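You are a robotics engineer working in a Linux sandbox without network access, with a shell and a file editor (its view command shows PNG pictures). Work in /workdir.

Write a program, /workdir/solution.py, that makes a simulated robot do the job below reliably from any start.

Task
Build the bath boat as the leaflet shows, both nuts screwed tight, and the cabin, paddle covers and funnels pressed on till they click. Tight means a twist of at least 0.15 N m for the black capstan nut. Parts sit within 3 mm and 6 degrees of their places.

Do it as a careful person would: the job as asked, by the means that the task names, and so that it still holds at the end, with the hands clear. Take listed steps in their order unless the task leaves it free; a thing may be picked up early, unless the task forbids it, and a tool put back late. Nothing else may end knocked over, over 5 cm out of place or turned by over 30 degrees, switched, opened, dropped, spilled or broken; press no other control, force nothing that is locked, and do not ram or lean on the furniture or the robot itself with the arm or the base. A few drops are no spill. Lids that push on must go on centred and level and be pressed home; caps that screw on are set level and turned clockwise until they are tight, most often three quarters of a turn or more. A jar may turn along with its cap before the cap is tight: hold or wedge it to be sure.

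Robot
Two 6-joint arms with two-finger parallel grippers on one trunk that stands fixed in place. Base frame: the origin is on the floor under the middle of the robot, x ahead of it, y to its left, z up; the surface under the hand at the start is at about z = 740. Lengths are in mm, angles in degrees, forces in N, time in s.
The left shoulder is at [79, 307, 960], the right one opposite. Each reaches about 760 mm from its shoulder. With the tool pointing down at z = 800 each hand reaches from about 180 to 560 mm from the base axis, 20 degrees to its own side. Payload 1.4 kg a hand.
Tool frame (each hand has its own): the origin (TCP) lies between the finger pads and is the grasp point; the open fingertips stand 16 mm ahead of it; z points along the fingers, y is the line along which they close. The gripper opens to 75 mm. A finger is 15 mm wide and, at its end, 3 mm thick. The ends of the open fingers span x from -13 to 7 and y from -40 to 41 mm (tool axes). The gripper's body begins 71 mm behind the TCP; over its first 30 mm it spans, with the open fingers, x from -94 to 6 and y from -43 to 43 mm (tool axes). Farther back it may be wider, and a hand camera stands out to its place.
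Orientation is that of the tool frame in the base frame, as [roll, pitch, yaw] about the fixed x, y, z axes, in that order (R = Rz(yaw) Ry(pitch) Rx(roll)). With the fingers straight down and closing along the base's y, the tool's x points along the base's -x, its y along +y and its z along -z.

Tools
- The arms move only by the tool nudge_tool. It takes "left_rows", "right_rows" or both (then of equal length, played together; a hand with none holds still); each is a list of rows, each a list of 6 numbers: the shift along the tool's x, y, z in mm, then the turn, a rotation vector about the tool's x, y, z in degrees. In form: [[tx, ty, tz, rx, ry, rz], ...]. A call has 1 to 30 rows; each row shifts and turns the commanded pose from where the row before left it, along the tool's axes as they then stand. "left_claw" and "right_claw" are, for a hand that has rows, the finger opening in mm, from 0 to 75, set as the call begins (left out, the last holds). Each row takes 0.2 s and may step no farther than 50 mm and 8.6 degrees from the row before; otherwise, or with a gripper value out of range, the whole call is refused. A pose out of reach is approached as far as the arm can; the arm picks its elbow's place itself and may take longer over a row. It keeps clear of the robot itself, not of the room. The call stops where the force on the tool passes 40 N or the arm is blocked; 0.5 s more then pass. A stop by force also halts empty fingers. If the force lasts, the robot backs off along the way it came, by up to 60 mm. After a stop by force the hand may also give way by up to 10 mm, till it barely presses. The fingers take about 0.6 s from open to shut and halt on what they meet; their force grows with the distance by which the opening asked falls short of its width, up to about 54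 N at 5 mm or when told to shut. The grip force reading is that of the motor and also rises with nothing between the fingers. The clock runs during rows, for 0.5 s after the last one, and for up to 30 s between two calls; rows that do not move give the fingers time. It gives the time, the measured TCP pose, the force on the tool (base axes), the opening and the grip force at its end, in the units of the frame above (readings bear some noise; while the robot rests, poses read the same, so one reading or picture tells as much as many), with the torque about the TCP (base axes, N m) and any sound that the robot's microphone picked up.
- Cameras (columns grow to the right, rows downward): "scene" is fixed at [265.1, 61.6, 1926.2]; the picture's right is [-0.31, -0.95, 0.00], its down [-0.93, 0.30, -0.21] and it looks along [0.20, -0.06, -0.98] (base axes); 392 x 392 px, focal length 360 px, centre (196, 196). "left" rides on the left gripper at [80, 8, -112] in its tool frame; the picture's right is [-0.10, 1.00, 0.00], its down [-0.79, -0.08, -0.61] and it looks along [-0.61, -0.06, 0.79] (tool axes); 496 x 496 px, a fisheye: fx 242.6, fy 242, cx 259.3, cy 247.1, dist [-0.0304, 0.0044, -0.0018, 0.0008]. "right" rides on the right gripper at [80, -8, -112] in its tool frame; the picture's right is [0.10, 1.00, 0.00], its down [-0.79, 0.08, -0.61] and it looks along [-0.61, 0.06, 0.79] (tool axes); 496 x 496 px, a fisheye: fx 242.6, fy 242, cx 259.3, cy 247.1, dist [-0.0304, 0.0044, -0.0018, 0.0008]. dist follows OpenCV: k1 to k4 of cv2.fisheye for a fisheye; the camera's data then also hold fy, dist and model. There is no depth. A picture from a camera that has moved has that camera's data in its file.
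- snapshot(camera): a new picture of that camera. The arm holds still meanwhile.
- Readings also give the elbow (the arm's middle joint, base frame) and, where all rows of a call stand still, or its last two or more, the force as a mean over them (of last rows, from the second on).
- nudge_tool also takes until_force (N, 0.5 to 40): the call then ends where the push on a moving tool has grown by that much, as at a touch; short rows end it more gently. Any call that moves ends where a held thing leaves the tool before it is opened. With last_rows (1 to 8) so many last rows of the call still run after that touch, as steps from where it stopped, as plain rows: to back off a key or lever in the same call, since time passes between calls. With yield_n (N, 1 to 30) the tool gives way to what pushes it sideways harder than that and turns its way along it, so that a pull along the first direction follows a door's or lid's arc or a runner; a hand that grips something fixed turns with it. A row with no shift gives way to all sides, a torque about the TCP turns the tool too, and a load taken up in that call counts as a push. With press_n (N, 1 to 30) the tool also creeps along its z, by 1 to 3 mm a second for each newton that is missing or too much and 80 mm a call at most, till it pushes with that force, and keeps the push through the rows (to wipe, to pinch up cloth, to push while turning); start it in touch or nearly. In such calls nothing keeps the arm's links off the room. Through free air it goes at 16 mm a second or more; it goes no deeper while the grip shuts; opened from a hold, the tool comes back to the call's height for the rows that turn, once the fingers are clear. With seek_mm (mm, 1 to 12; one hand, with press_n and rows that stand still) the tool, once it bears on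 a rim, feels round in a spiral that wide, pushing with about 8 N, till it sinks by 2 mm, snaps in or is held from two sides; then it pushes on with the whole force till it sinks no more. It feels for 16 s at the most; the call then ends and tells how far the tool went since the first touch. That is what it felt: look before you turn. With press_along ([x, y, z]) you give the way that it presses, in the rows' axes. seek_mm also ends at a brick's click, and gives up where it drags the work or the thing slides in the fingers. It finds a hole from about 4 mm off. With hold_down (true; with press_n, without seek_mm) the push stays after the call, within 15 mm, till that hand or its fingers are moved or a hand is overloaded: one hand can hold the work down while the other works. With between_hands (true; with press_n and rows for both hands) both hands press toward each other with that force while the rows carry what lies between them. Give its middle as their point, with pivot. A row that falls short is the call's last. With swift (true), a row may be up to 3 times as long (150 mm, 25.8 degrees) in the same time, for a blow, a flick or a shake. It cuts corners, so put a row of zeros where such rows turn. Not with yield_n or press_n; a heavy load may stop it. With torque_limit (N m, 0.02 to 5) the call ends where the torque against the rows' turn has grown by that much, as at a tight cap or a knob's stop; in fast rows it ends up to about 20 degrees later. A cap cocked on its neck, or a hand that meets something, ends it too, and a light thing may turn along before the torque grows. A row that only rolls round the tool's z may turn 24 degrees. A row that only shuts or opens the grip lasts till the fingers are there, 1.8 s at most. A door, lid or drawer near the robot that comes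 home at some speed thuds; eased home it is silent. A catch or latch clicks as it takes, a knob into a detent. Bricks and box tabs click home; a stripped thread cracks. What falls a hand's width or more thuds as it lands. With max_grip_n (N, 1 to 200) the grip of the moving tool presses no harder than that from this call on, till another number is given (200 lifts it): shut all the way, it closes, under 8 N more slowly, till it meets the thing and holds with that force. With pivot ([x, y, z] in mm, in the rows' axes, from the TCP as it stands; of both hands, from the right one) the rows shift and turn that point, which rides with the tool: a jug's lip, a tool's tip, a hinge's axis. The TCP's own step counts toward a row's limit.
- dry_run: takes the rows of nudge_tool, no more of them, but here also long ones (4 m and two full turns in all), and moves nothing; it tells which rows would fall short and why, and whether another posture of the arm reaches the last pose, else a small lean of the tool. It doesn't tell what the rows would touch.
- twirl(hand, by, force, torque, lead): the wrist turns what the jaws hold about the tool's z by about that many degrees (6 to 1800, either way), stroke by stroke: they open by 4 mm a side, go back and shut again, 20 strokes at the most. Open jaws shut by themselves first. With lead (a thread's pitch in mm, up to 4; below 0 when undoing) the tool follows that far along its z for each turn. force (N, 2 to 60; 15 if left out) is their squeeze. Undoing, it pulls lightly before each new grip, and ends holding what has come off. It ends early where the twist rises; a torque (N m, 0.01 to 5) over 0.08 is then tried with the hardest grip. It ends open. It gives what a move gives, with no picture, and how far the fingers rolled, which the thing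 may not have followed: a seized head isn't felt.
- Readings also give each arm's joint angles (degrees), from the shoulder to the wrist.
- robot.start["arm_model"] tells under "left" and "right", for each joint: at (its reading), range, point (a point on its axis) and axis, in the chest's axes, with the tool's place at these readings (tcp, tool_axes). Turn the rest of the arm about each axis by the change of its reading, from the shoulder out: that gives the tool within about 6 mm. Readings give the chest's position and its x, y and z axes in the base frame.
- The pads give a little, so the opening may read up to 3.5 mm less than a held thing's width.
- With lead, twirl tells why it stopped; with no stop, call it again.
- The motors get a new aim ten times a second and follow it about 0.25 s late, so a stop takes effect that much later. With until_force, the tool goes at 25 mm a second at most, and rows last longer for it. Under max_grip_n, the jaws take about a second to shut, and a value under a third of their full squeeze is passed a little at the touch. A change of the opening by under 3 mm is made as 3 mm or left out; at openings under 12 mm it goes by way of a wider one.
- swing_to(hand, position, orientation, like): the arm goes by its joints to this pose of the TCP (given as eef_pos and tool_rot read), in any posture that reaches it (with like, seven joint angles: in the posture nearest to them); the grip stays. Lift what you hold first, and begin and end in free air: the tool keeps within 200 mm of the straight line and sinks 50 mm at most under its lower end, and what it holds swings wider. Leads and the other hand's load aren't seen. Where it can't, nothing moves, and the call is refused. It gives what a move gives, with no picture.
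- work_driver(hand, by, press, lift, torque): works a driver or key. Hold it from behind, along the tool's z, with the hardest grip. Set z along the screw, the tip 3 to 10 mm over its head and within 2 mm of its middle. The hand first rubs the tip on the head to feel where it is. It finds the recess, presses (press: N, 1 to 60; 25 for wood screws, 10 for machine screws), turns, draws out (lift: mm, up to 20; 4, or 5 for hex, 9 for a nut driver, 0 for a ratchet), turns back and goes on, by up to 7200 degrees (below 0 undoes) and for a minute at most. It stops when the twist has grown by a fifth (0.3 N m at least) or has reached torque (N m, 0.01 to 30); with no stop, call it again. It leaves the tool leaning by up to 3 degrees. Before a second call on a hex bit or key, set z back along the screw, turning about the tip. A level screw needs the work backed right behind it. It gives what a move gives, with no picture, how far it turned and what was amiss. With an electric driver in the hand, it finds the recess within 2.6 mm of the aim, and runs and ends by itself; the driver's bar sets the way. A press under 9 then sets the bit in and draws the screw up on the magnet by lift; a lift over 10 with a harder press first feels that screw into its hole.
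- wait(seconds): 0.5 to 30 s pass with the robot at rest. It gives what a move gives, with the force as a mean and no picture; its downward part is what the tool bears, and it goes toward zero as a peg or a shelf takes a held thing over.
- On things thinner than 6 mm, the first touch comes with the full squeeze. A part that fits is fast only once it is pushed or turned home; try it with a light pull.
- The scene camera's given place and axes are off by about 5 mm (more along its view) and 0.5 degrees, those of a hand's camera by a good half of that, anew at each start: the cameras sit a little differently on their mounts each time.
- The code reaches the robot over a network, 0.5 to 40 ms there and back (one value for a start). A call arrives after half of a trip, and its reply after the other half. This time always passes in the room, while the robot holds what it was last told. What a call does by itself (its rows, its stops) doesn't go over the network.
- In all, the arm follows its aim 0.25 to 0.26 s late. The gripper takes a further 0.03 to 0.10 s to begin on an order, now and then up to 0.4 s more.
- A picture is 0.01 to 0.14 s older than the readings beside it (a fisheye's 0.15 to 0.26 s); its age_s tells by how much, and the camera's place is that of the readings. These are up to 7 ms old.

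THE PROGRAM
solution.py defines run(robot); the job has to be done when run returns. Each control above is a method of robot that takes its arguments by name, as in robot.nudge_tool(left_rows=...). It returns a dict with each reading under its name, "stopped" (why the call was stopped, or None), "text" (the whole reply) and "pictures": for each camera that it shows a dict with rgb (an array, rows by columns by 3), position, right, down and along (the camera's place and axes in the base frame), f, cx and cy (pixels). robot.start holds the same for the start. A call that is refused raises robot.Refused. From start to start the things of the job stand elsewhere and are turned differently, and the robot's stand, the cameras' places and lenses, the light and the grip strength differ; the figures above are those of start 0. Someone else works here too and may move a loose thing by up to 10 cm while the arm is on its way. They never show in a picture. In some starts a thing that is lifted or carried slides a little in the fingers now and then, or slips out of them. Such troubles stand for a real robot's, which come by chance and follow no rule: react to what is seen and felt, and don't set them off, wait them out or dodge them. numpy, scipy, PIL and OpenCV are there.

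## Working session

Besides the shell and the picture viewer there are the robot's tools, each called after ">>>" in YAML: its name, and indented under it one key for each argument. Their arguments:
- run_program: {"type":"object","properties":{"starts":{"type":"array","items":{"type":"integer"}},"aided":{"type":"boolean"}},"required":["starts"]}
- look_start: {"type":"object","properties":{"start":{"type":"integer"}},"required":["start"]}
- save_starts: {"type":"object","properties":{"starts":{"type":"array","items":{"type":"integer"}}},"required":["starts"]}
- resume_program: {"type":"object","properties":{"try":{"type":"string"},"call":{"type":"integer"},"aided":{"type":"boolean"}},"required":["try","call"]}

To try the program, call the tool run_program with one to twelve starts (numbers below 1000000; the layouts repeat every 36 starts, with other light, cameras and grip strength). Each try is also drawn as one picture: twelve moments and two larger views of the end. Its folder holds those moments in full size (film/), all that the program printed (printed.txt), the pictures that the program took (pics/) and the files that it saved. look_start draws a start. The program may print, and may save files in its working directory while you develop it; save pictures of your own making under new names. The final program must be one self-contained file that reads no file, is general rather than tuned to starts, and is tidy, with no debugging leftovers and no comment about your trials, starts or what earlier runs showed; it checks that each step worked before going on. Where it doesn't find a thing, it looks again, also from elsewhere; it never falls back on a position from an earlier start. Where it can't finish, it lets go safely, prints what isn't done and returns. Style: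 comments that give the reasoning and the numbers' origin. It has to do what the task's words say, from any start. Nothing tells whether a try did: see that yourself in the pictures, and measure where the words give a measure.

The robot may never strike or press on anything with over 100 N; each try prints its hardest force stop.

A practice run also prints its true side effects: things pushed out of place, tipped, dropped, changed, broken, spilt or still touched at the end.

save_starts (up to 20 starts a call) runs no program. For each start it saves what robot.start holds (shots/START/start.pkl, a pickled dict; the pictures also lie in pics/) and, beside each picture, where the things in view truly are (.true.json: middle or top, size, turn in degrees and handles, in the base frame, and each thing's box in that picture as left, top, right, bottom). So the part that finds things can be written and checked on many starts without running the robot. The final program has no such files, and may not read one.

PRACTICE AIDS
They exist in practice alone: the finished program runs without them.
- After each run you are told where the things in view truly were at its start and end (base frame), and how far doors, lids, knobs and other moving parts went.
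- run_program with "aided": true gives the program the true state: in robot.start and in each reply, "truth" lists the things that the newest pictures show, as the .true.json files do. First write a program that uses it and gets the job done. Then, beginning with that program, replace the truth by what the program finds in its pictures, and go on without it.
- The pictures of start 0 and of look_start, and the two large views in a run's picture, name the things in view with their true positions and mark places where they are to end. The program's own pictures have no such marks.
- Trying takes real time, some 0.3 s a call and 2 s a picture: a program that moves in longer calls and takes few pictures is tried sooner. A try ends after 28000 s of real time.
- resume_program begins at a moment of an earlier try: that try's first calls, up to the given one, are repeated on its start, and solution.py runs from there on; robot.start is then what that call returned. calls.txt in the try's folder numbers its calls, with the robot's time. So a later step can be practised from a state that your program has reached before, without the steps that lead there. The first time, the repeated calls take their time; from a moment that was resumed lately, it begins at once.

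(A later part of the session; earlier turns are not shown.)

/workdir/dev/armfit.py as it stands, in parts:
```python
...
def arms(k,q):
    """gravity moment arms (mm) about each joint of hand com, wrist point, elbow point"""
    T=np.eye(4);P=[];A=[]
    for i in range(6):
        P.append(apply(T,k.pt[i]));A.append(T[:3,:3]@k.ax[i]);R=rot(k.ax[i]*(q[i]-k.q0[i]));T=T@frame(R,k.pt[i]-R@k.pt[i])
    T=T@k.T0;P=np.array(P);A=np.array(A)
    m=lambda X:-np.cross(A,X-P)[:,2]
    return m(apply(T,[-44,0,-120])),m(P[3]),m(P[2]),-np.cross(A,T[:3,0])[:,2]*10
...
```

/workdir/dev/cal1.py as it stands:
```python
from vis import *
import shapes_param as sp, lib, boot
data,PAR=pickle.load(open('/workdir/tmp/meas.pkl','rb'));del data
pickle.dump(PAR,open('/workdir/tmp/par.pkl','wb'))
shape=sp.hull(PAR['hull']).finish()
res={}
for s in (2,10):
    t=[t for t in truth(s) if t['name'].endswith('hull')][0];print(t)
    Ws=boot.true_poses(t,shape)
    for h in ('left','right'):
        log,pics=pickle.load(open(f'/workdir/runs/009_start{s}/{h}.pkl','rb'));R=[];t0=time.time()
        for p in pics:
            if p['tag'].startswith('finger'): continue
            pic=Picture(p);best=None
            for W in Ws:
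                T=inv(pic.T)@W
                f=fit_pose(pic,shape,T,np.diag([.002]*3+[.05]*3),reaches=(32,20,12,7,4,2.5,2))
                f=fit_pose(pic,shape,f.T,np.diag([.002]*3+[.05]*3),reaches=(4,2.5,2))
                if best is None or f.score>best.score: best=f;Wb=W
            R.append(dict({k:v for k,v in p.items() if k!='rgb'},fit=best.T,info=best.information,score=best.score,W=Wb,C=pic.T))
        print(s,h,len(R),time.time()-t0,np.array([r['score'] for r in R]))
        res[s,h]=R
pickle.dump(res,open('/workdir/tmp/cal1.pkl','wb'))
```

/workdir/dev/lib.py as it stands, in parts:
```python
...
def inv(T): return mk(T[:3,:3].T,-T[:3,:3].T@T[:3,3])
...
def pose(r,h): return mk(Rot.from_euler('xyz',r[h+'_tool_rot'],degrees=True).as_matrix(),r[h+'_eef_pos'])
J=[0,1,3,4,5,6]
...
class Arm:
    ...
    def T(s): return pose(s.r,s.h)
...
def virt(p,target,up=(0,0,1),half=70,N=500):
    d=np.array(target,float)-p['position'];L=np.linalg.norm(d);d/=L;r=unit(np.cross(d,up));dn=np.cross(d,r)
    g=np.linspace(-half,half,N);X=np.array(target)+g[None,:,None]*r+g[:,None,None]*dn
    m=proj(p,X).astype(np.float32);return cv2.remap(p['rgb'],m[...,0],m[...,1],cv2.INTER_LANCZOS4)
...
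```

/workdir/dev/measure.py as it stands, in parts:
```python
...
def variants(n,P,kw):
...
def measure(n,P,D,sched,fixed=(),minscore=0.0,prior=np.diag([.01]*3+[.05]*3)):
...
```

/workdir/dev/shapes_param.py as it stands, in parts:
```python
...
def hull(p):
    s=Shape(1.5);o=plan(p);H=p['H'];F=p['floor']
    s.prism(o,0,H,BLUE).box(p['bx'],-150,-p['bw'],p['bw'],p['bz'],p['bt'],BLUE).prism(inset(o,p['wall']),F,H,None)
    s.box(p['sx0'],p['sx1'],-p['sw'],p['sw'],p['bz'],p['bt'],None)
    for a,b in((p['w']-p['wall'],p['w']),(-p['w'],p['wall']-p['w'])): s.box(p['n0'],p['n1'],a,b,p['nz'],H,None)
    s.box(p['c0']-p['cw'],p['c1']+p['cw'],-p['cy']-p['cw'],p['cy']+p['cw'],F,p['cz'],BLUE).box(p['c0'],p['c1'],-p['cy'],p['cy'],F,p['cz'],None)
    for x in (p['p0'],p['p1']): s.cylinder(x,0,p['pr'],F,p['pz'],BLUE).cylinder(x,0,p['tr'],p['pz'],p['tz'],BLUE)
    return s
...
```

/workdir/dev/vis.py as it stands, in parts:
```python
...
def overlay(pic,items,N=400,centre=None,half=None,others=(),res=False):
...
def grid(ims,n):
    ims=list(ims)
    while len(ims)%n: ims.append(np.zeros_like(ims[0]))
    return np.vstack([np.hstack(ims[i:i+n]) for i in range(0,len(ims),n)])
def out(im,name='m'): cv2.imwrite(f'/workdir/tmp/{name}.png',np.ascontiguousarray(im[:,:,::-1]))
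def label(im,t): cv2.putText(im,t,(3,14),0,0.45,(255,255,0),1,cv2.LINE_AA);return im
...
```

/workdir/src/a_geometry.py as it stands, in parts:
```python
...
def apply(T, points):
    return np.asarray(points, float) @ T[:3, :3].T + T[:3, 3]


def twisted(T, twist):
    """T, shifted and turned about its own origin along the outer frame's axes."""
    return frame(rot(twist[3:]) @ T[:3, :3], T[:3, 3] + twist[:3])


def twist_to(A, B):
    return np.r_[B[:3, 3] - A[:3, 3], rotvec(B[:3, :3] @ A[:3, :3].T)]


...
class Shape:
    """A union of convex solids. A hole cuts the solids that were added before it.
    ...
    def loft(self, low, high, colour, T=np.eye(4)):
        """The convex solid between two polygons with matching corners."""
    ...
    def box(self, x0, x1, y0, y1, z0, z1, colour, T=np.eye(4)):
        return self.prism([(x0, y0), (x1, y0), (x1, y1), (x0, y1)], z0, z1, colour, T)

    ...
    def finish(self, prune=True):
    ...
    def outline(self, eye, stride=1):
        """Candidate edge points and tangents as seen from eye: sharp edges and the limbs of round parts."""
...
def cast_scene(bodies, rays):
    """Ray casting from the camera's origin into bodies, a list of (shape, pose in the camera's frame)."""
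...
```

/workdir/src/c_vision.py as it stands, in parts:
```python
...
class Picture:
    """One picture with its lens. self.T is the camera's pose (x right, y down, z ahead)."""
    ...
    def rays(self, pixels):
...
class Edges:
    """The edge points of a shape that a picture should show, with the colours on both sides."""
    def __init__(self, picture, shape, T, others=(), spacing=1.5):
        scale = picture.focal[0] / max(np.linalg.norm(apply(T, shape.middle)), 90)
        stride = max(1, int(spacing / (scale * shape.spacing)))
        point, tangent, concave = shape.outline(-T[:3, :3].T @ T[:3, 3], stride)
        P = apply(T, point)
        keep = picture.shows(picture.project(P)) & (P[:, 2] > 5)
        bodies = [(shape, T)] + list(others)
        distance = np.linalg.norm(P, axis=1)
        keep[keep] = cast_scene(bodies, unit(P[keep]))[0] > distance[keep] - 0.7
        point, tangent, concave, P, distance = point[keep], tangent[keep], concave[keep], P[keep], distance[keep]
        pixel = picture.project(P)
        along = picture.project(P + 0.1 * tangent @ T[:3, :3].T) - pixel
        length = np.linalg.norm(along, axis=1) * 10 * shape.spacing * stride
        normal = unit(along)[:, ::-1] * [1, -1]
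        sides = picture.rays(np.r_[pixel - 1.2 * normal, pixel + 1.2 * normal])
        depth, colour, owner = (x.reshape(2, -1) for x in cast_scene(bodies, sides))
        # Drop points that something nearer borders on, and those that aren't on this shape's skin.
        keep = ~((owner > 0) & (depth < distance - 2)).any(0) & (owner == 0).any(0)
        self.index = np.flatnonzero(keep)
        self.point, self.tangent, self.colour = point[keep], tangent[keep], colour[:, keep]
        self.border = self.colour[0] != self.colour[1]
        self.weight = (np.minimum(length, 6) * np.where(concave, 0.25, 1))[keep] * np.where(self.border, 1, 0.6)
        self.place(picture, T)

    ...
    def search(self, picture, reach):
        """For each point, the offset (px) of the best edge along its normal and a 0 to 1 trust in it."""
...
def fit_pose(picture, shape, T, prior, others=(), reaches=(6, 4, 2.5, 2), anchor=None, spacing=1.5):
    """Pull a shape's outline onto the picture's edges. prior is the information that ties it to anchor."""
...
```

View /workdir/tmp/m.png

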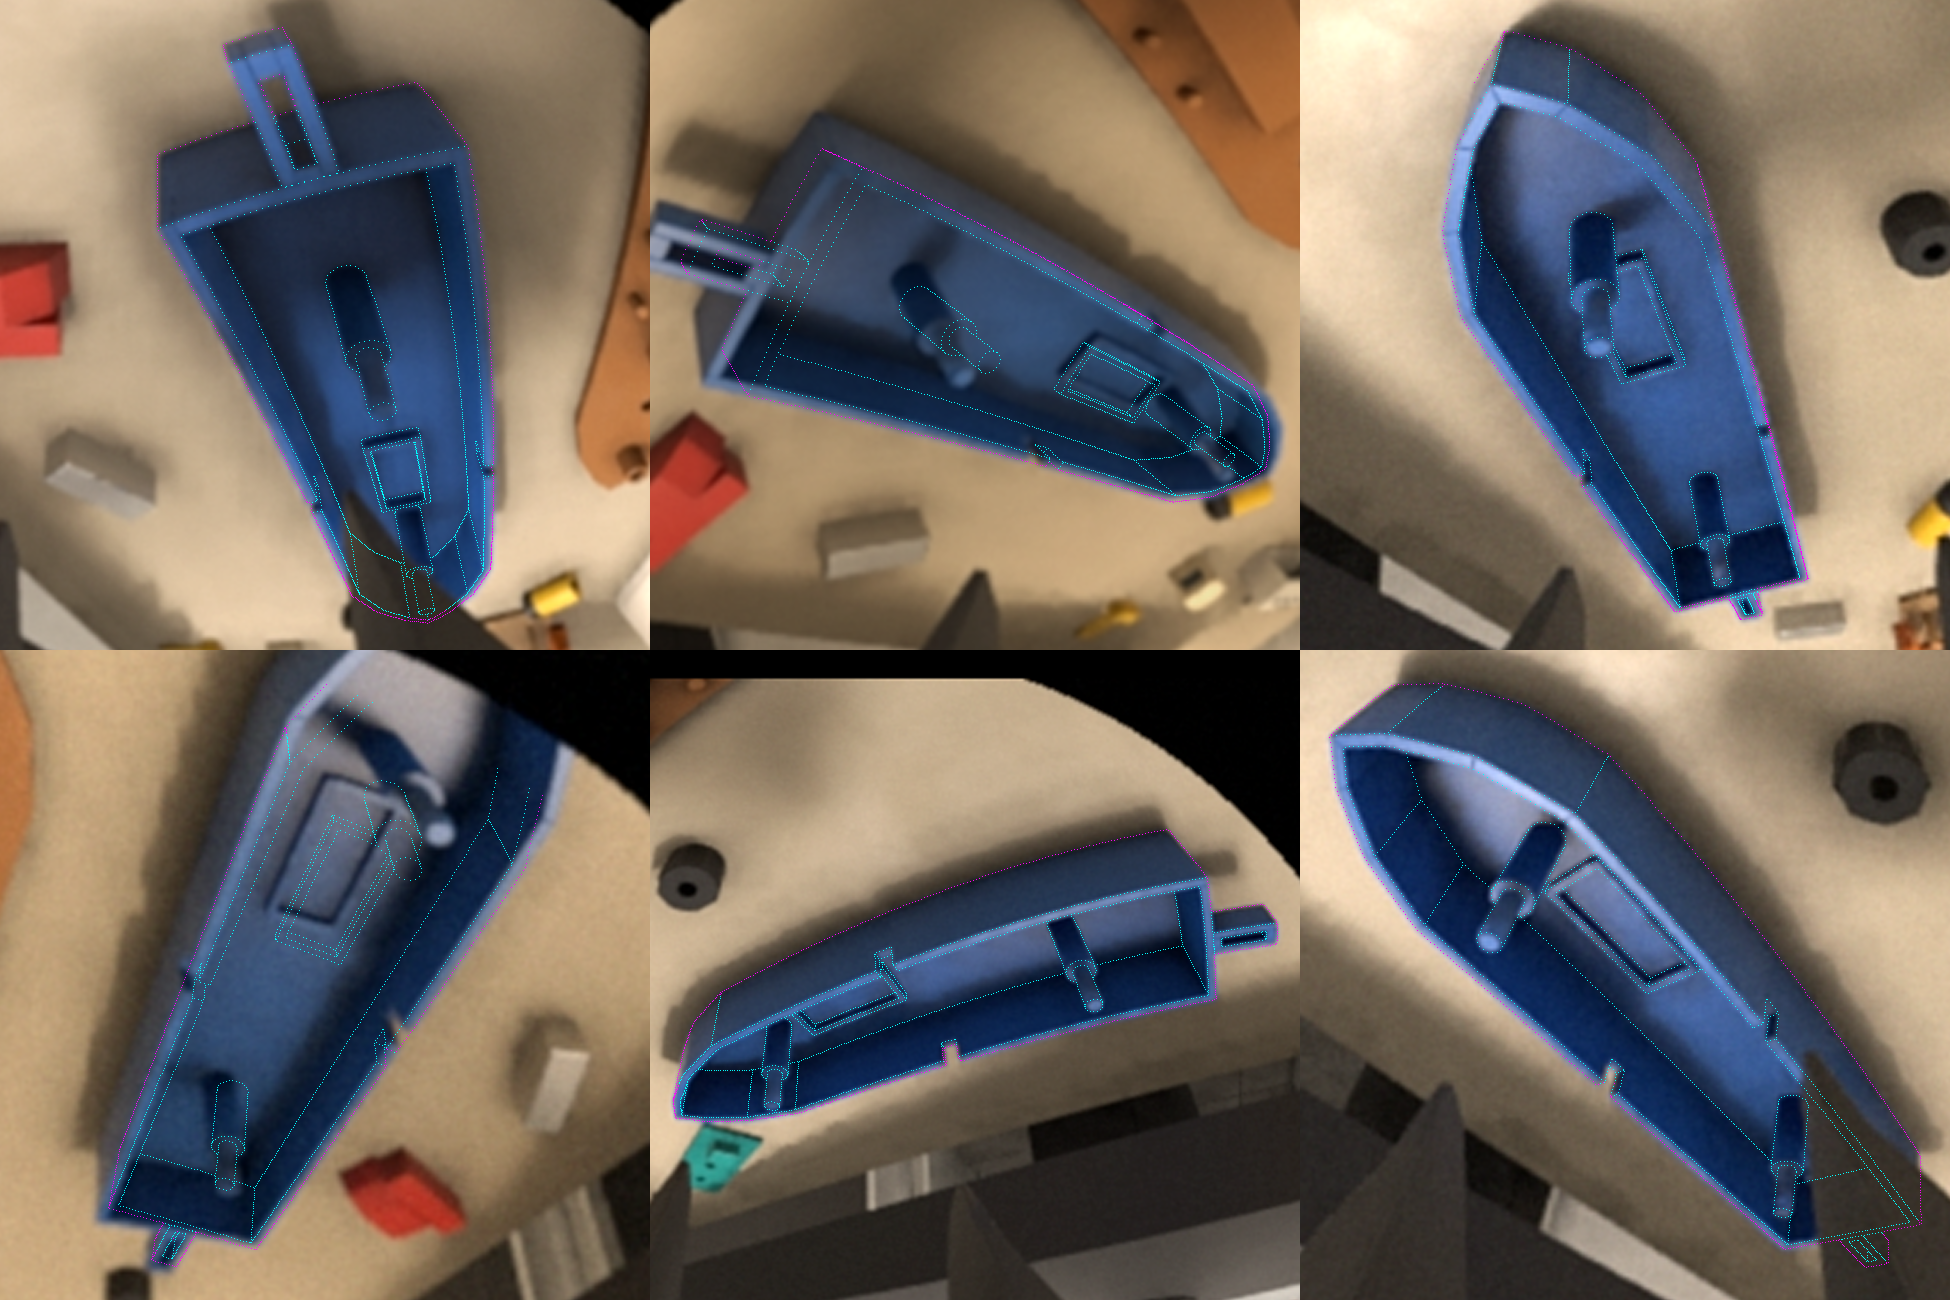

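```bash
cd /workdir/dev; export OMP_NUM_THREADS=1 OPENBLAS_NUM_THREADS=1; cat > cal3.py <<'E'
from vis import *
import lib
log,pics=pickle.load(open(f'/workdir/runs/009_start2/left.pkl','rb'))
ims=[]
for p in pics:
    if p['tag'].startswith('finger'):
        print(p['tag'],p['og'],inv(p['other'])[:3]@np.r_[p['position'],1])
        if p['tag'] in('finger0_75','finger0_20','finger90_75','finger90_20','finger45_75','finger-20_75'):
            im=lib.virt(p,apply(p['other'],[-10,0,-45]),half=110,N=560);ims.append(label((255*(im/255.)**0.6).astype(np.uint8),p['tag']))
out(grid(ims,3))
E
python cal3.py
```

```text
finger0_75 74.7 [ 40.08 254.53 -10.04]
finger0_20 19.5 [ 41.67 253.83 -11.26]
finger45_75 75.0 [-145.26  215.05   -9.52]
finger45_20 20.4 [-145.2   214.7    -9.62]
finger90_75 74.7 [-255.81   47.4   -21.01]
finger90_20 19.5 [-255.99   47.09  -21.03]
finger-20_75 75.0 [127.26 224.28 -20.52]
finger-20_20 20.1 [127.42 224.15 -20.22]
```

View /workdir/tmp/m.png

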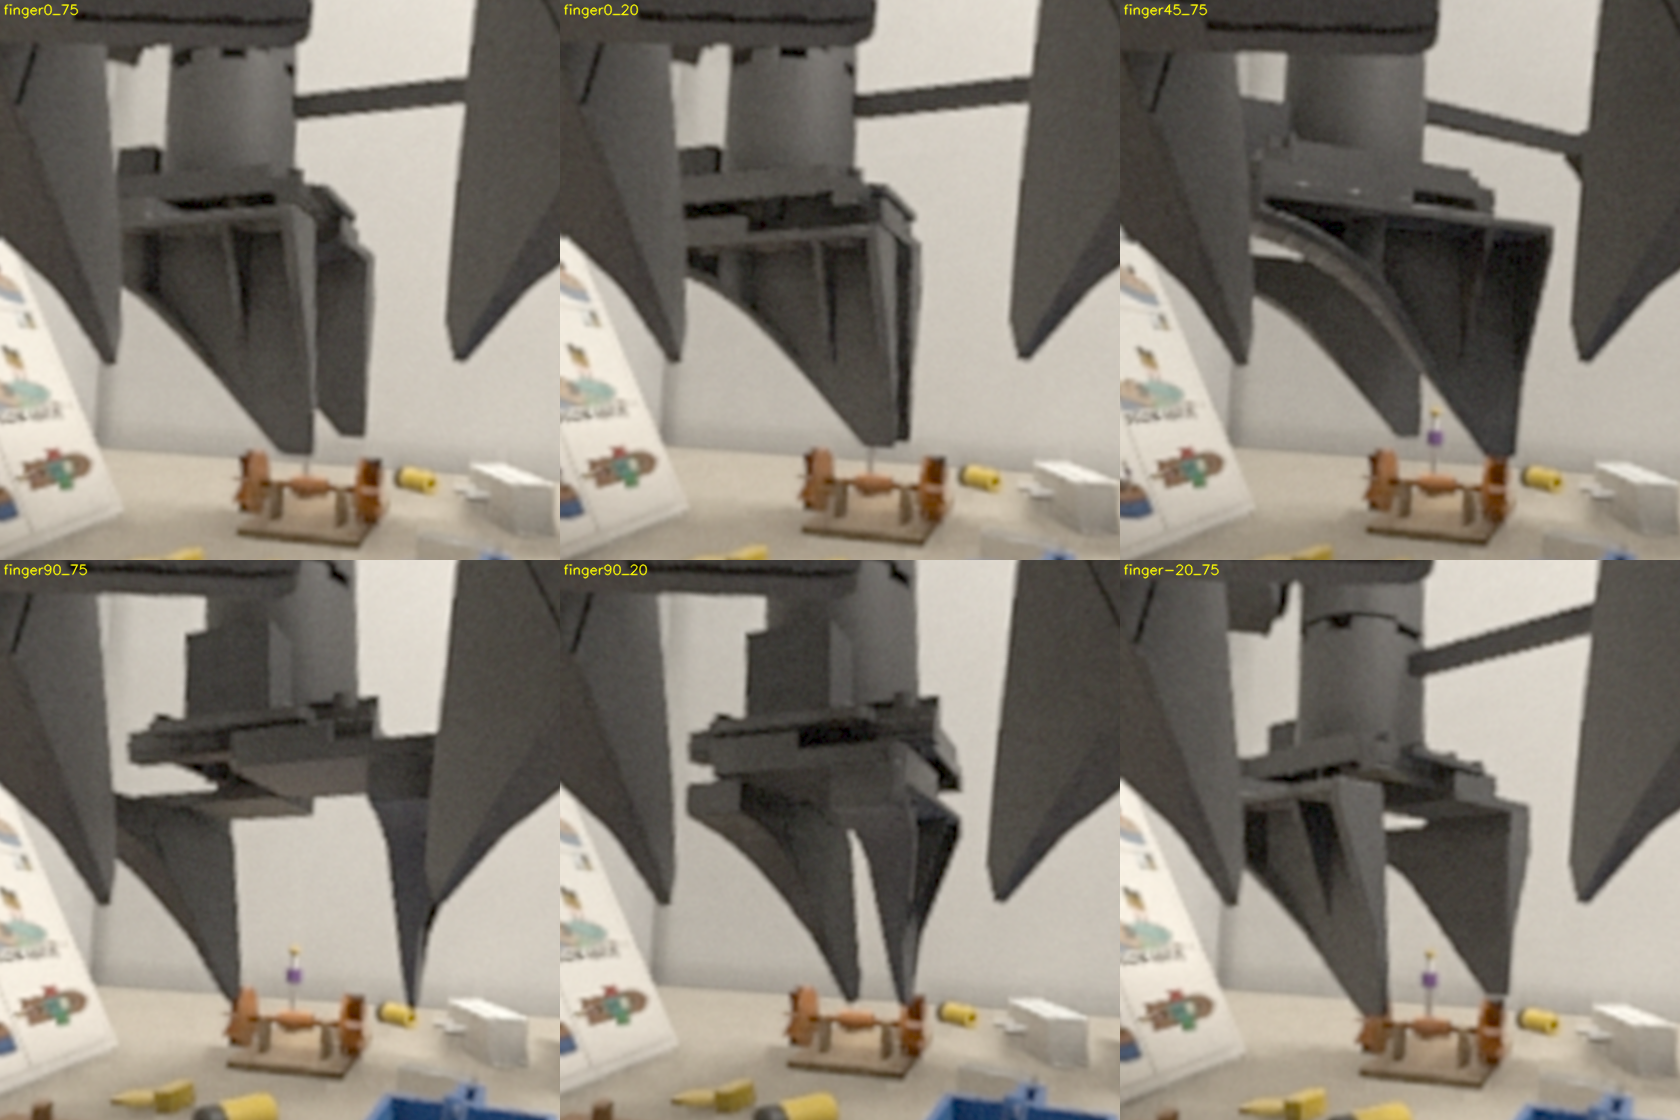

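```bash
cd /workdir/dev; export OMP_NUM_THREADS=1 OPENBLAS_NUM_THREADS=1; cat > cal3.py <<'E'
from vis import *
import lib
log,pics=pickle.load(open(f'/workdir/runs/009_start2/right.pkl','rb'))
ims=[]
def finger(g,sg,p):
    s=Shape();y=lambda v:sg*(g/2+v)
    s.loft([(p[0],y(0),16),(p[1],y(0),16),(p[1],y(3),16),(p[0],y(3),16)],[(p[2],y(0),-71),(p[3],y(0),-71),(p[3],y(p[4]),-71),(p[2],y(p[4]),-71)],HAND)
    return s.finish()
for p in pics:
    if p['tag'] in('grip75','grip30','grip0'):
        pic=Picture(p);T=inv(pic.T)@p['T'];pic.rgb=255*(np.clip(pic.rgb,0,255)/255)**0.6/1.15;print(p['grip'])
        ims.append(overlay(pic,[(finger(p['grip'],sg,(-5,6,-65,6,20)),T) for sg in(1,-1)],N=680,centre=(245,310),half=150))
out(grid(ims,3))
E
python cal3.py
```

```text
30.0
0.0
74.7
```

View /workdir/tmp/m.png

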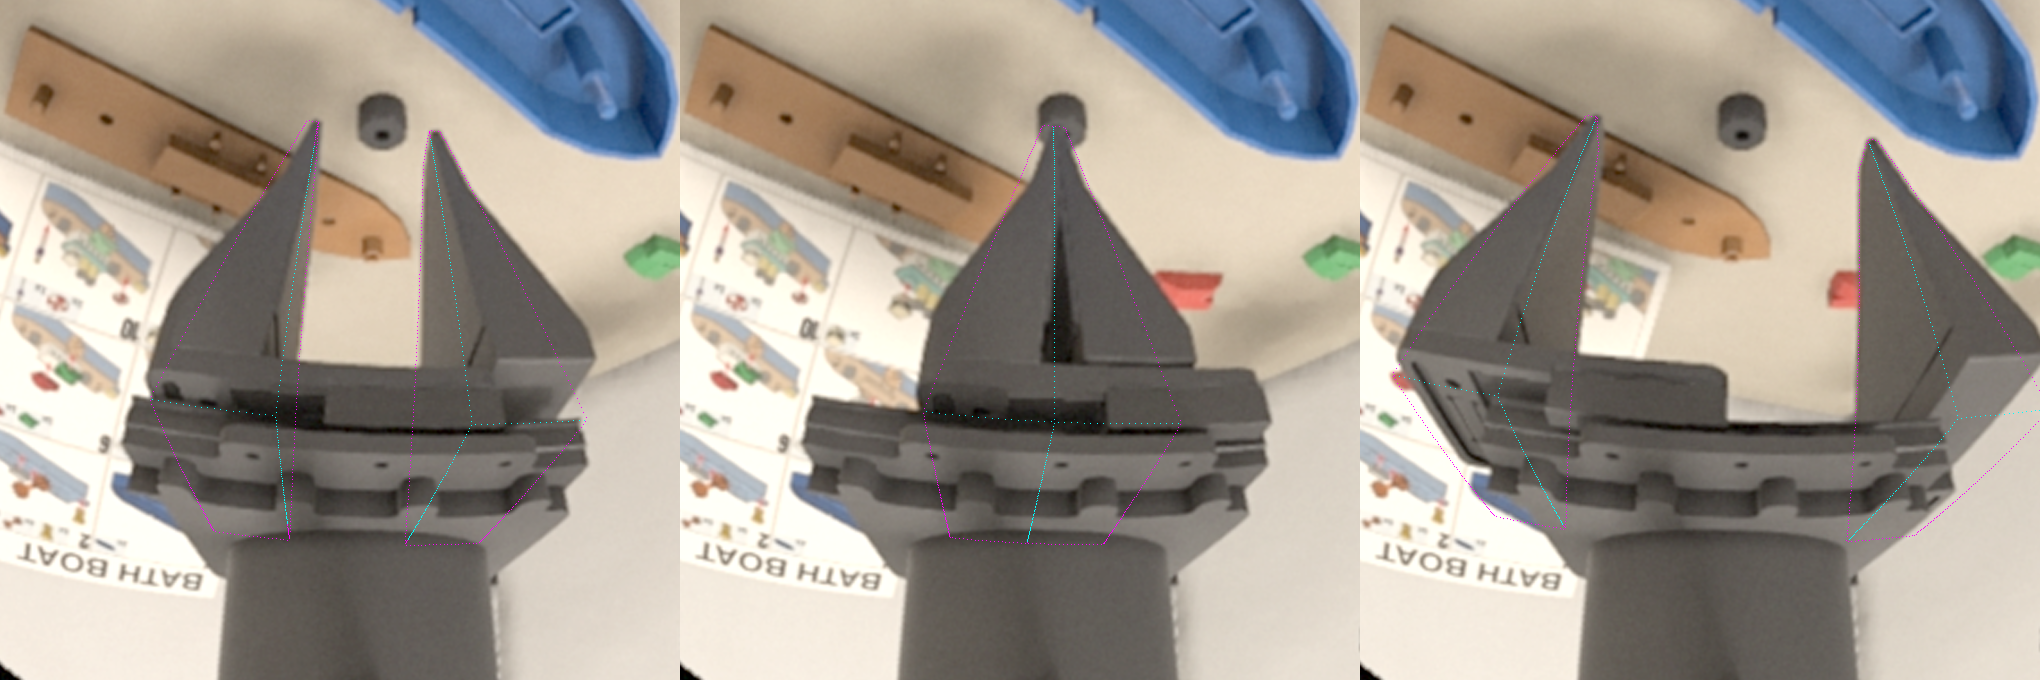

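```bash
cd /workdir; python - <<'E'
import re
s=open('src/c_vision.py').read()
old=s[s.index("        sides = picture.rays(np.r_[pixel - 1.2"):s.index("        self.index = np.flatnonzero(keep)")]
new='''        probes = picture.rays(np.vstack([pixel + s * normal for s in (-0.25, 0.25, -1.8, 1.8)]))
        depth, colour, owner = (x.reshape(4, -1) for x in cast_scene(bodies, probes))
        # Drop points that something nearer borders on, those that aren't on this shape's skin,
        # and creases so close to a border that the picture can't show the two apart.
        keep = ~((owner > 0) & (depth < distance - 2)).any(0) & (owner[:2] == 0).any(0)
        keep &= (colour[0] != colour[1]) | ((colour[2] == colour[0]) & (colour[3] == colour[0]))
        keep &= (colour[0] == colour[1]) | (colour[2] != colour[3])
        colour = colour[2:]
'''
s=s.replace(old,new).replace("        self.index = np.flatnonzero(keep)\n","")
open('src/c_vision.py','w').write(s)
E
cd dev; export OMP_NUM_THREADS=1 OPENBLAS_NUM_THREADS=1; cat >> shapes_param.py <<'E'
def fingers(p,g=75):
    s=Shape()
    L=[(16,p['a0'],p['f0'],p['t0']),(p['z1'],p['a1'],p['f1'],p['t1']),(p['z2'],p['a2'],p['f2'],p['t2']),(p['z3'],p['a3'],p['f3'],p['t3'])]
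    for sg in(1,-1):
        R=[[(a,sg*g/2,z),(f,sg*g/2,z),(f,sg*(g/2+t),z),(a,sg*(g/2+t),z)] for z,a,f,t in L]
        for i in range(3): s.loft(R[i],R[i+1],HAND)
    return s
PAR['fingers']=dict(a0=-5,f0=6,t0=2,z1=-10,a1=-23,f1=6,t1=7,z2=-42,a2=-48,f2=6,t2=21,z3=-57,a3=-65,f3=6,t3=23)
E
cat > m3.py <<'E'
from measure import *
D=[]
for s in (2,10):
  for h in('left','right'):
    log,pics=pickle.load(open(f'/workdir/runs/009_start{s}/{h}.pkl','rb'))
    for p in pics:
        if p['tag'].startswith('grip'):
            pic=Picture(p);D.append(dict(p=p,T=inv(pic.T)@p['T'],T0=inv(pic.T)@p['T'],kw=dict(g=max(0.01,p['grip'])),k=(s,h)))
P=measure('fingers',sp.PAR['fingers'],D,(4,4,3,3,2,2,2),fixed=['f0','a0'],prior=np.diag([2]*3+[10]*3))
for x in D: print(x['k'],x['kw'],twist_to(x['T0'],x['T']))
out(grid([overlay(x['pic'],[(sp.fingers(P,**x['kw']).finish(),x['T'])],N=600,centre=(245,280),half=150) for x in D[:18:7]+D[5::7][:3]],3))
E
python m3.py; sed -i 's/f=fit_pose(pic,shape,T,np.diag(\[.002\]\*3+\[.05\]\*3),reaches=(32/f=fit_pose(pic,shape,T,np.diag([.01]*3+[2]*3),reaches=(32/' cal1.py
```

```text
fingers a0=-5.00 f0=6.00 t0=2.53 z1=-14.80(0.3) a1=-26.03(0.3) f1=9.46 t1=6.15 z2=-50.57(0.2) a2=-47.45(0.3) f2=11.60(0.2) t2=19.59 z3=-58.80 a3=-62.05(0.2) f3=8.36 t3=22.77
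   [0.21 0.45 0.22 0.34 0.42 0.48 0.5  0.48 0.44 0.42 0.42 0.48 0.44 0.43 0.4  0.34 0.44 0.46 0.44 0.43 0.38 0.36 0.18 0.43]
(2, 'left') {'g': 60.0} [-0.36  2.96  3.27  0.15  1.5  -0.91]
(2, 'left') {'g': 45.0} [-2.98  0.42 -2.17  1.22 -0.78  0.1 ]
(2, 'left') {'g': 30.0} [-0.38  2.34  1.93  0.4   0.63 -0.74]
(2, 'left') {'g': 15.0} [-3.14  0.11 -1.08  1.44 -1.98 -0.86]
(2, 'left') {'g': 0.01} [-2.82 -0.19 -3.42  1.22  0.13 -0.51]
(2, 'left') {'g': 75.0} [-3.12 -0.47  2.42  1.55 -1.02 -0.04]
(2, 'right') {'g': 60.0} [ 0.56 -0.16  4.32  0.95  0.26  0.02]
(2, 'right') {'g': 45.0} [ 0.7  -0.31  3.69  0.82 -0.29  0.38]
(2, 'right') {'g': 30.0} [ 0.45  0.66 -1.38 -0.19 -0.6   0.05]
(2, 'right') {'g': 15.0} [ 0.71  0.3  -3.57  0.05  0.46 -0.1 ]
(2, 'right') {'g': 0.01} [ 0.51  0.57 -1.48 -0.69 -0.03 -0.16]
(2, 'right') {'g': 74.7} [ 0.48 -0.69  4.65  1.16  0.54 -0.05]
(10, 'left') {'g': 60.1} [ 1.1   1.9  -1.7   0.99 -0.92 -0.04]
(10, 'left') {'g': 44.9} [ 1.11  2.06 -3.31  0.64 -0.97  0.21]
(10, 'left') {'g': 30.0} [ 0.97  1.74 -3.3   0.42 -1.09  0.38]
(10, 'left') {'g': 14.9} [ 0.9  -0.59  1.71  1.77 -2.05  1.32]
(10, 'left') {'g': 0.01} [ 0.94  1.4   7.14  0.13 -0.65  0.11]
(10, 'left') {'g': 74.8} [ 0.8   2.02 -2.21  1.23 -0.   -0.46]
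(10, 'right') {'g': 60.1} [ 1.19  3.31  2.07  0.1  -0.37  0.28]
(10, 'right') {'g': 44.9} [ 1.18  3.12  0.83  0.23 -0.07  0.2 ]
(10, 'right') {'g': 30.0} [ 1.12  2.94  0.88 -0.16  0.36 -0.16]
(10, 'right') {'g': 14.9} [ 1.21  1.21  2.73  0.96  1.45 -1.15]
(10, 'right') {'g': 0.01} [-0.5  -0.19  1.01  1.09 -0.09  0.42]
(10, 'right') {'g': 74.5} [ 1.01  2.2   4.11  1.21  0.52 -0.14]
```

View /workdir/tmp/m.png

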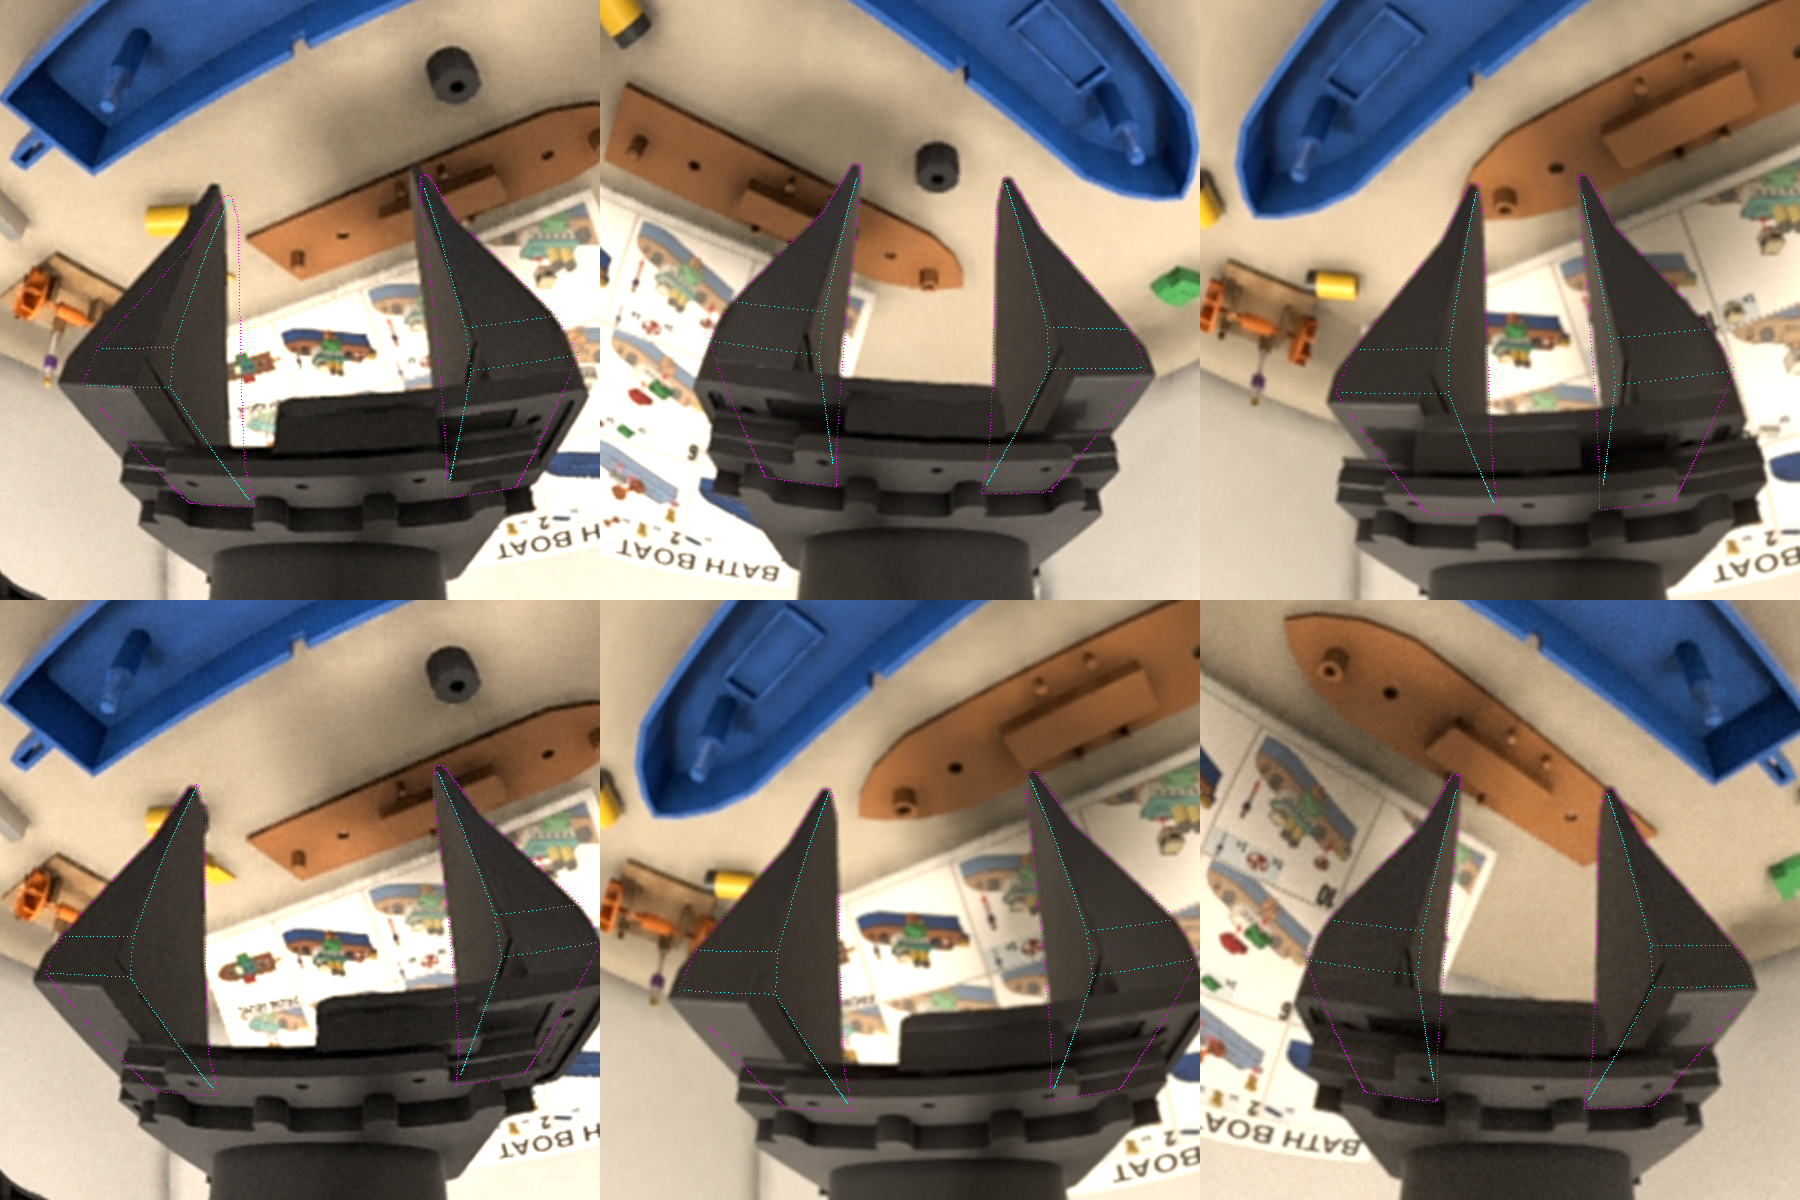

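```bash
cd /workdir/dev; export OMP_NUM_THREADS=1 OPENBLAS_NUM_THREADS=1; cat > m3.py <<'E'
from measure import *
D=[]
for s in (2,10):
  for h in('left','right'):
    log,pics=pickle.load(open(f'/workdir/runs/009_start{s}/{h}.pkl','rb'))
    for p in pics:
        if p['tag'].startswith('grip'):
            pic=Picture(p);D.append(dict(pic=pic,T0=inv(pic.T)@p['T'],g=max(0.01,p['grip']),k=(s,h)))
import lib
for s in range(20):
  st=pickle.load(open(f'/workdir/shots/{s}/start.pkl','rb'))
  for h in('left','right'):
    if s in(2,10): continue
    pic=Picture(st['pictures'][h]);D.append(dict(pic=pic,T0=inv(pic.T)@lib.pose(st,h),g=st[h+'_grip_width'],k=(s,h)))
body=Shape().box(-94,9,-80,80,-200,-54,HAND).finish()
P={k:float(v) for k,v in sp.PAR['fingers'].items()};keys=list(P);P0=dict(P);G={x['k']:np.zeros(6) for x in D};prior=np.diag([1/2.5**2]*3+[1/.3**2]*3)
for it,reach in enumerate((14,10,7,4,4,3,3,2,2,2)):
    H=np.diag([1e6 if k in ('z3',) else 0.1 for k in keys]);g=H@np.array([P0[k]-P[k] for k in keys]);acc={k:[prior.copy(),np.zeros((6,len(keys))),-prior@G[k]] for k in G};sc=[]
    cache={}
    for x in D:
        gg=round(x['g']*2)/2+.01
        if gg not in cache: cache[gg]=variants('fingers',P,dict(g=gg))
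        base,V=cache[gg];T=twisted(x['T0'],G[x['k']]);x['T']=T;pic=x['pic']
        e=Edges(pic,base,T,[(body,T)],1.0);off,tr=e.search(pic,reach);eye=-T[:3,:3].T@T[:3,3];p0=base.outline(eye)[0];idx=cKDTree(p0).query(e.point)[1]
        Jp=np.array([((((s.outline(eye)[0][idx]-p0[idx])/eps)@T[:3,:3].T)*e.jacobian[:,:3]).sum(1) for s,eps in V]).T*(it>2)
        w=e.border*e.weight*tr/(1+(off/(0.4*reach))**2)**1.5/(8*.16);J=e.jacobian;a=acc[x['k']]
        a[0]+=(J.T*w)@J;a[1]+=(J.T*w)@Jp;a[2]+=J.T@(w*off);H=H+(Jp.T*w)@Jp;g=g+Jp.T@(w*off);sc.append(np.median(abs(off[e.border])))
    for A,B,b in acc.values(): H=H-B.T@np.linalg.solve(A,B);g=g-B.T@np.linalg.solve(A,b)
    d=np.linalg.solve(H,g)
    for k,v in zip(keys,d): P[k]+=v
    for k,(A,B,b) in acc.items(): G[k]=G[k]+np.linalg.solve(A,b-B@d)
print({k:round(v,1) for k,v in P.items()});print(np.array(sc));a=np.array(list(G.values()));print(a[:6],a.mean(0),a.std(0))
pickle.dump((P,G),open('/workdir/tmp/fing.pkl','wb'))
out(grid([overlay(x['pic'],[(sp.fingers(P,x['g']).finish(),x['T'])],others=[(body,x['T'])],N=500,centre=(255,255),half=90) for x in D[:18:7]+D[4::7][:3]],3))
E
python m3.py
```

```text
{'a0': np.float64(-5.9), 'f0': np.float64(6.3), 't0': np.float64(2.7), 'z1': np.float64(-11.0), 'a1': np.float64(-25.9), 'f1': np.float64(6.6), 't1': np.float64(7.3), 'z2': np.float64(-45.8), 'a2': np.float64(-44.5), 'f2': np.float64(6.7), 't2': np.float64(21.5), 'z3': np.float64(-57.0), 'a3': np.float64(-65.0), 'f3': np.float64(9.5), 't3': np.float64(22.4)}
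[0.26 0.19 0.15 0.35 1.37 0.19 0.41 0.31 0.21 0.38 1.17 0.34 0.23 0.15 0.24 0.36 1.63 0.24 0.14 0.11 0.14 0.4  1.44 0.17 0.17 0.13 0.07 0.16 0.11 0.1  0.13
 0.13 0.12 0.11 0.15 0.12 0.1  0.1  0.11 0.09 0.11 0.17 0.17 0.1  0.12 0.13 0.11 0.1  0.1  0.17 0.15 0.18 0.14 0.1  0.13 0.13 0.1  0.14 0.11 0.12]
[[-3.49  0.07  0.55  0.08 -0.22  0.06]
 [ 0.72 -0.19  3.19 -0.13 -0.06 -0.19]
 [ 0.85  2.24 -3.08 -0.24 -0.16  0.02]
 [ 1.3   2.96  1.98 -0.39 -0.08 -0.22]
 [-1.82  0.54 -0.23  0.11 -0.07 -0.15]
 [ 2.48 -0.39  2.16  0.08 -0.15 -0.25]] [ 0.2   0.6  -0.85  0.01 -0.06 -0.08] [1.64 1.61 3.21 0.17 0.13 0.16]
```

View /workdir/tmp/m.png

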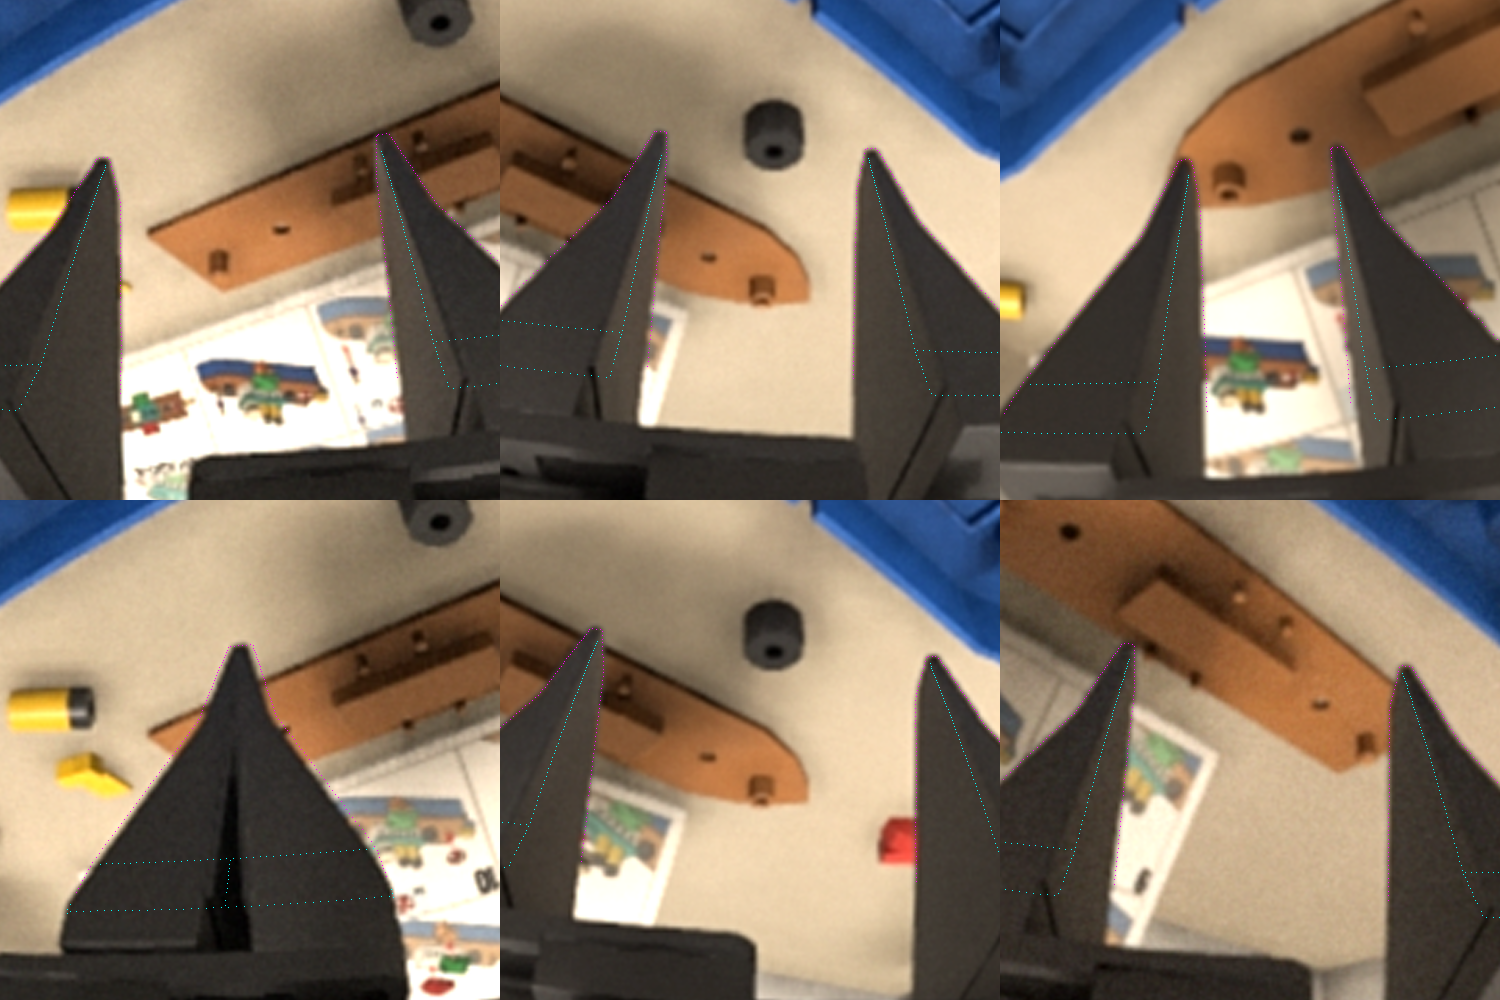

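```bash
cd /workdir/dev; export OMP_NUM_THREADS=1 OPENBLAS_NUM_THREADS=1; cat > cal4.py <<'E'
from vis import *
import shapes_param as sp, lib, sys
from scipy.optimize import least_squares
from armfit import arms
PAR=pickle.load(open('/workdir/tmp/par.pkl','rb'));FP,G=pickle.load(open('/workdir/tmp/fing.pkl','rb'))
res=pickle.load(open('/workdir/tmp/cal1.pkl','rb'))
body=Shape().box(-94,9,-80,80,-200,-54,HAND).finish();fing=sp.fingers(FP,75).finish()
def feats(k,q):
    h,w,e,c=arms(k,q);F=np.zeros((6,6))
    F[1,0]=h[1];F[1,1]=e[1];F[2,2]=h[2];F[3,3]=h[3];F[4,4]=h[4];F[5,5]=c[5]
    return F/100
def calib(key,R,fe=feats,minscore=0.7):
    s,h=key;k=lib.Kin(pickle.load(open(f'/workdir/shots/{s}/start.pkl','rb')),h)
    for x in R:
        x['qr']=k.ik(x['T'],x['q'])[0];x['F']=fe(k,x['qr']) if fe is feats else fe(k,x);x['M']=twisted(inv(x['C'])@x['T'],G[key])
        x['L']=np.linalg.cholesky(np.linalg.inv(np.linalg.inv(x['info']+1e-3*np.eye(6))+np.diag([.3]*3+[.2]*3)**2)).T
    W=R[0]['W']
    def pred(v,x): return x['M']@inv(k.fk(x['qr']+v[:6]+x['F']@v[9:]))@twisted(W,np.r_[v[6],v[7],0,0,0,v[8]])
    U=[x for x in R if x['tag']=='rand' and x['score']>minscore]
    r=least_squares(lambda v:np.concatenate([x['L']@twist_to(pred(v,x),x['fit']) for x in U]+[v[:6]/3,v[6:9]/.4,v[9:]/1]),np.zeros(9+R[0]['F'].shape[1]),loss='soft_l1')
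    for x in R: x['pred']=pred(r.x,x)
    return r,U,k
if __name__=='__main__':
  shape=sp.hull(PAR['hull']).finish()
  for key,R in res.items():
    s,h=key;log,pics=pickle.load(open(f'/workdir/runs/009_start{s}/{h}.pkl','rb'))
    for it in range(2):
        r,U,k=calib(key,R)
        for x,p in zip(R[:108],pics):
            if it==0 and x['tag']!='rand': continue
            pic=Picture(p);oth=[(fing,x['M']),(body,x['M'])]
            f=fit_pose(pic,shape,x['pred'],np.diag([.02]*3+[.3]*3),oth,reaches=(7,4,3,2.5,2,2));x.update(fit=f.T,info=f.information,score=f.score)
    r,U,k=calib(key,R);print(key,r.x,r.cost);print(np.array([x['score'] for x in R[:36]]))
    print('rms',np.sqrt(np.mean([twist_to(x['pred'],x['fit'])**2 for x in U],0)))
  pickle.dump(res,open('/workdir/tmp/cal4.pkl','wb'))
E
python cal4.py
```

```text
(2, 'left') [ 0.64 -0.55 -0.42 -1.24  1.66  3.49  1.95 -1.69 -0.07 -0.18  0.46  0.42  0.83  0.95  0.51] 270.08517247645767
[0.82 0.73 0.53 0.78 0.63 0.78 0.77 0.83 0.84 0.84 0.7  0.69 0.87 0.89 0.9  0.82 0.72 0.71 0.78 0.87 0.91 0.74 0.76 0.91 0.66 0.84 0.87 0.86 0.71 0.91 0.87
 0.81 0.89 0.88 0.74 0.82]
rms [0.97 1.   1.24 1.08 0.64 0.9 ]
(2, 'right') [-1.33 -0.76 -0.54 -0.88 -1.62  5.41  0.24  1.97 -0.87 -0.25  0.66  0.98  0.38  1.21 -0.02] 274.8117935991571
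[0.77 0.84 0.86 0.81 0.83 0.84 0.7  0.8  0.65 0.73 0.75 0.83 0.68 0.64 0.87 0.83 0.8  0.84 0.88 0.86 0.7  0.78 0.69 0.77 0.89 0.88 0.54 0.84 0.75 0.68 0.86
 0.87 0.88 0.64 0.78 0.87]
rms [1.28 1.11 1.56 0.9  0.99 0.49]
(10, 'left') [-0.22 -0.76  1.06 -0.13  0.79  0.83  0.08 -0.18  0.77  0.03  0.14 -0.07  1.06  0.15 -0.11] 302.76058836610594
[0.75 0.72 0.57 0.88 0.69 0.83 0.72 0.85 0.68 0.74 0.76 0.76 0.57 0.83 0.84 0.69 0.73 0.84 0.66 0.84 0.84 0.64 0.69 0.77 0.78 0.82 0.73 0.71 0.7  0.85 0.83
 0.81 0.74 0.77 0.87 0.88]
rms [1.15 1.36 1.46 0.94 1.12 0.53]
(10, 'right') [-0.91 -1.27  1.89 -2.82 -2.08 -1.89 15.34  0.69 -0.76  0.28 -0.13 -0.88  1.86  1.76  0.29] 289.00065368093584
[0.88 0.51 0.84 0.87 0.8  0.87 0.86 0.75 0.6  0.72 0.85 0.86 0.72 0.67 0.76 0.86 0.86 0.71 0.77 0.72 0.87 0.81 0.77 0.88 0.7  0.83 0.78 0.78 0.75 0.81 0.73
 0.86 0.75 0.87 0.82 0.84]
rms [1.29 0.84 1.28 0.98 0.93 0.68]
```

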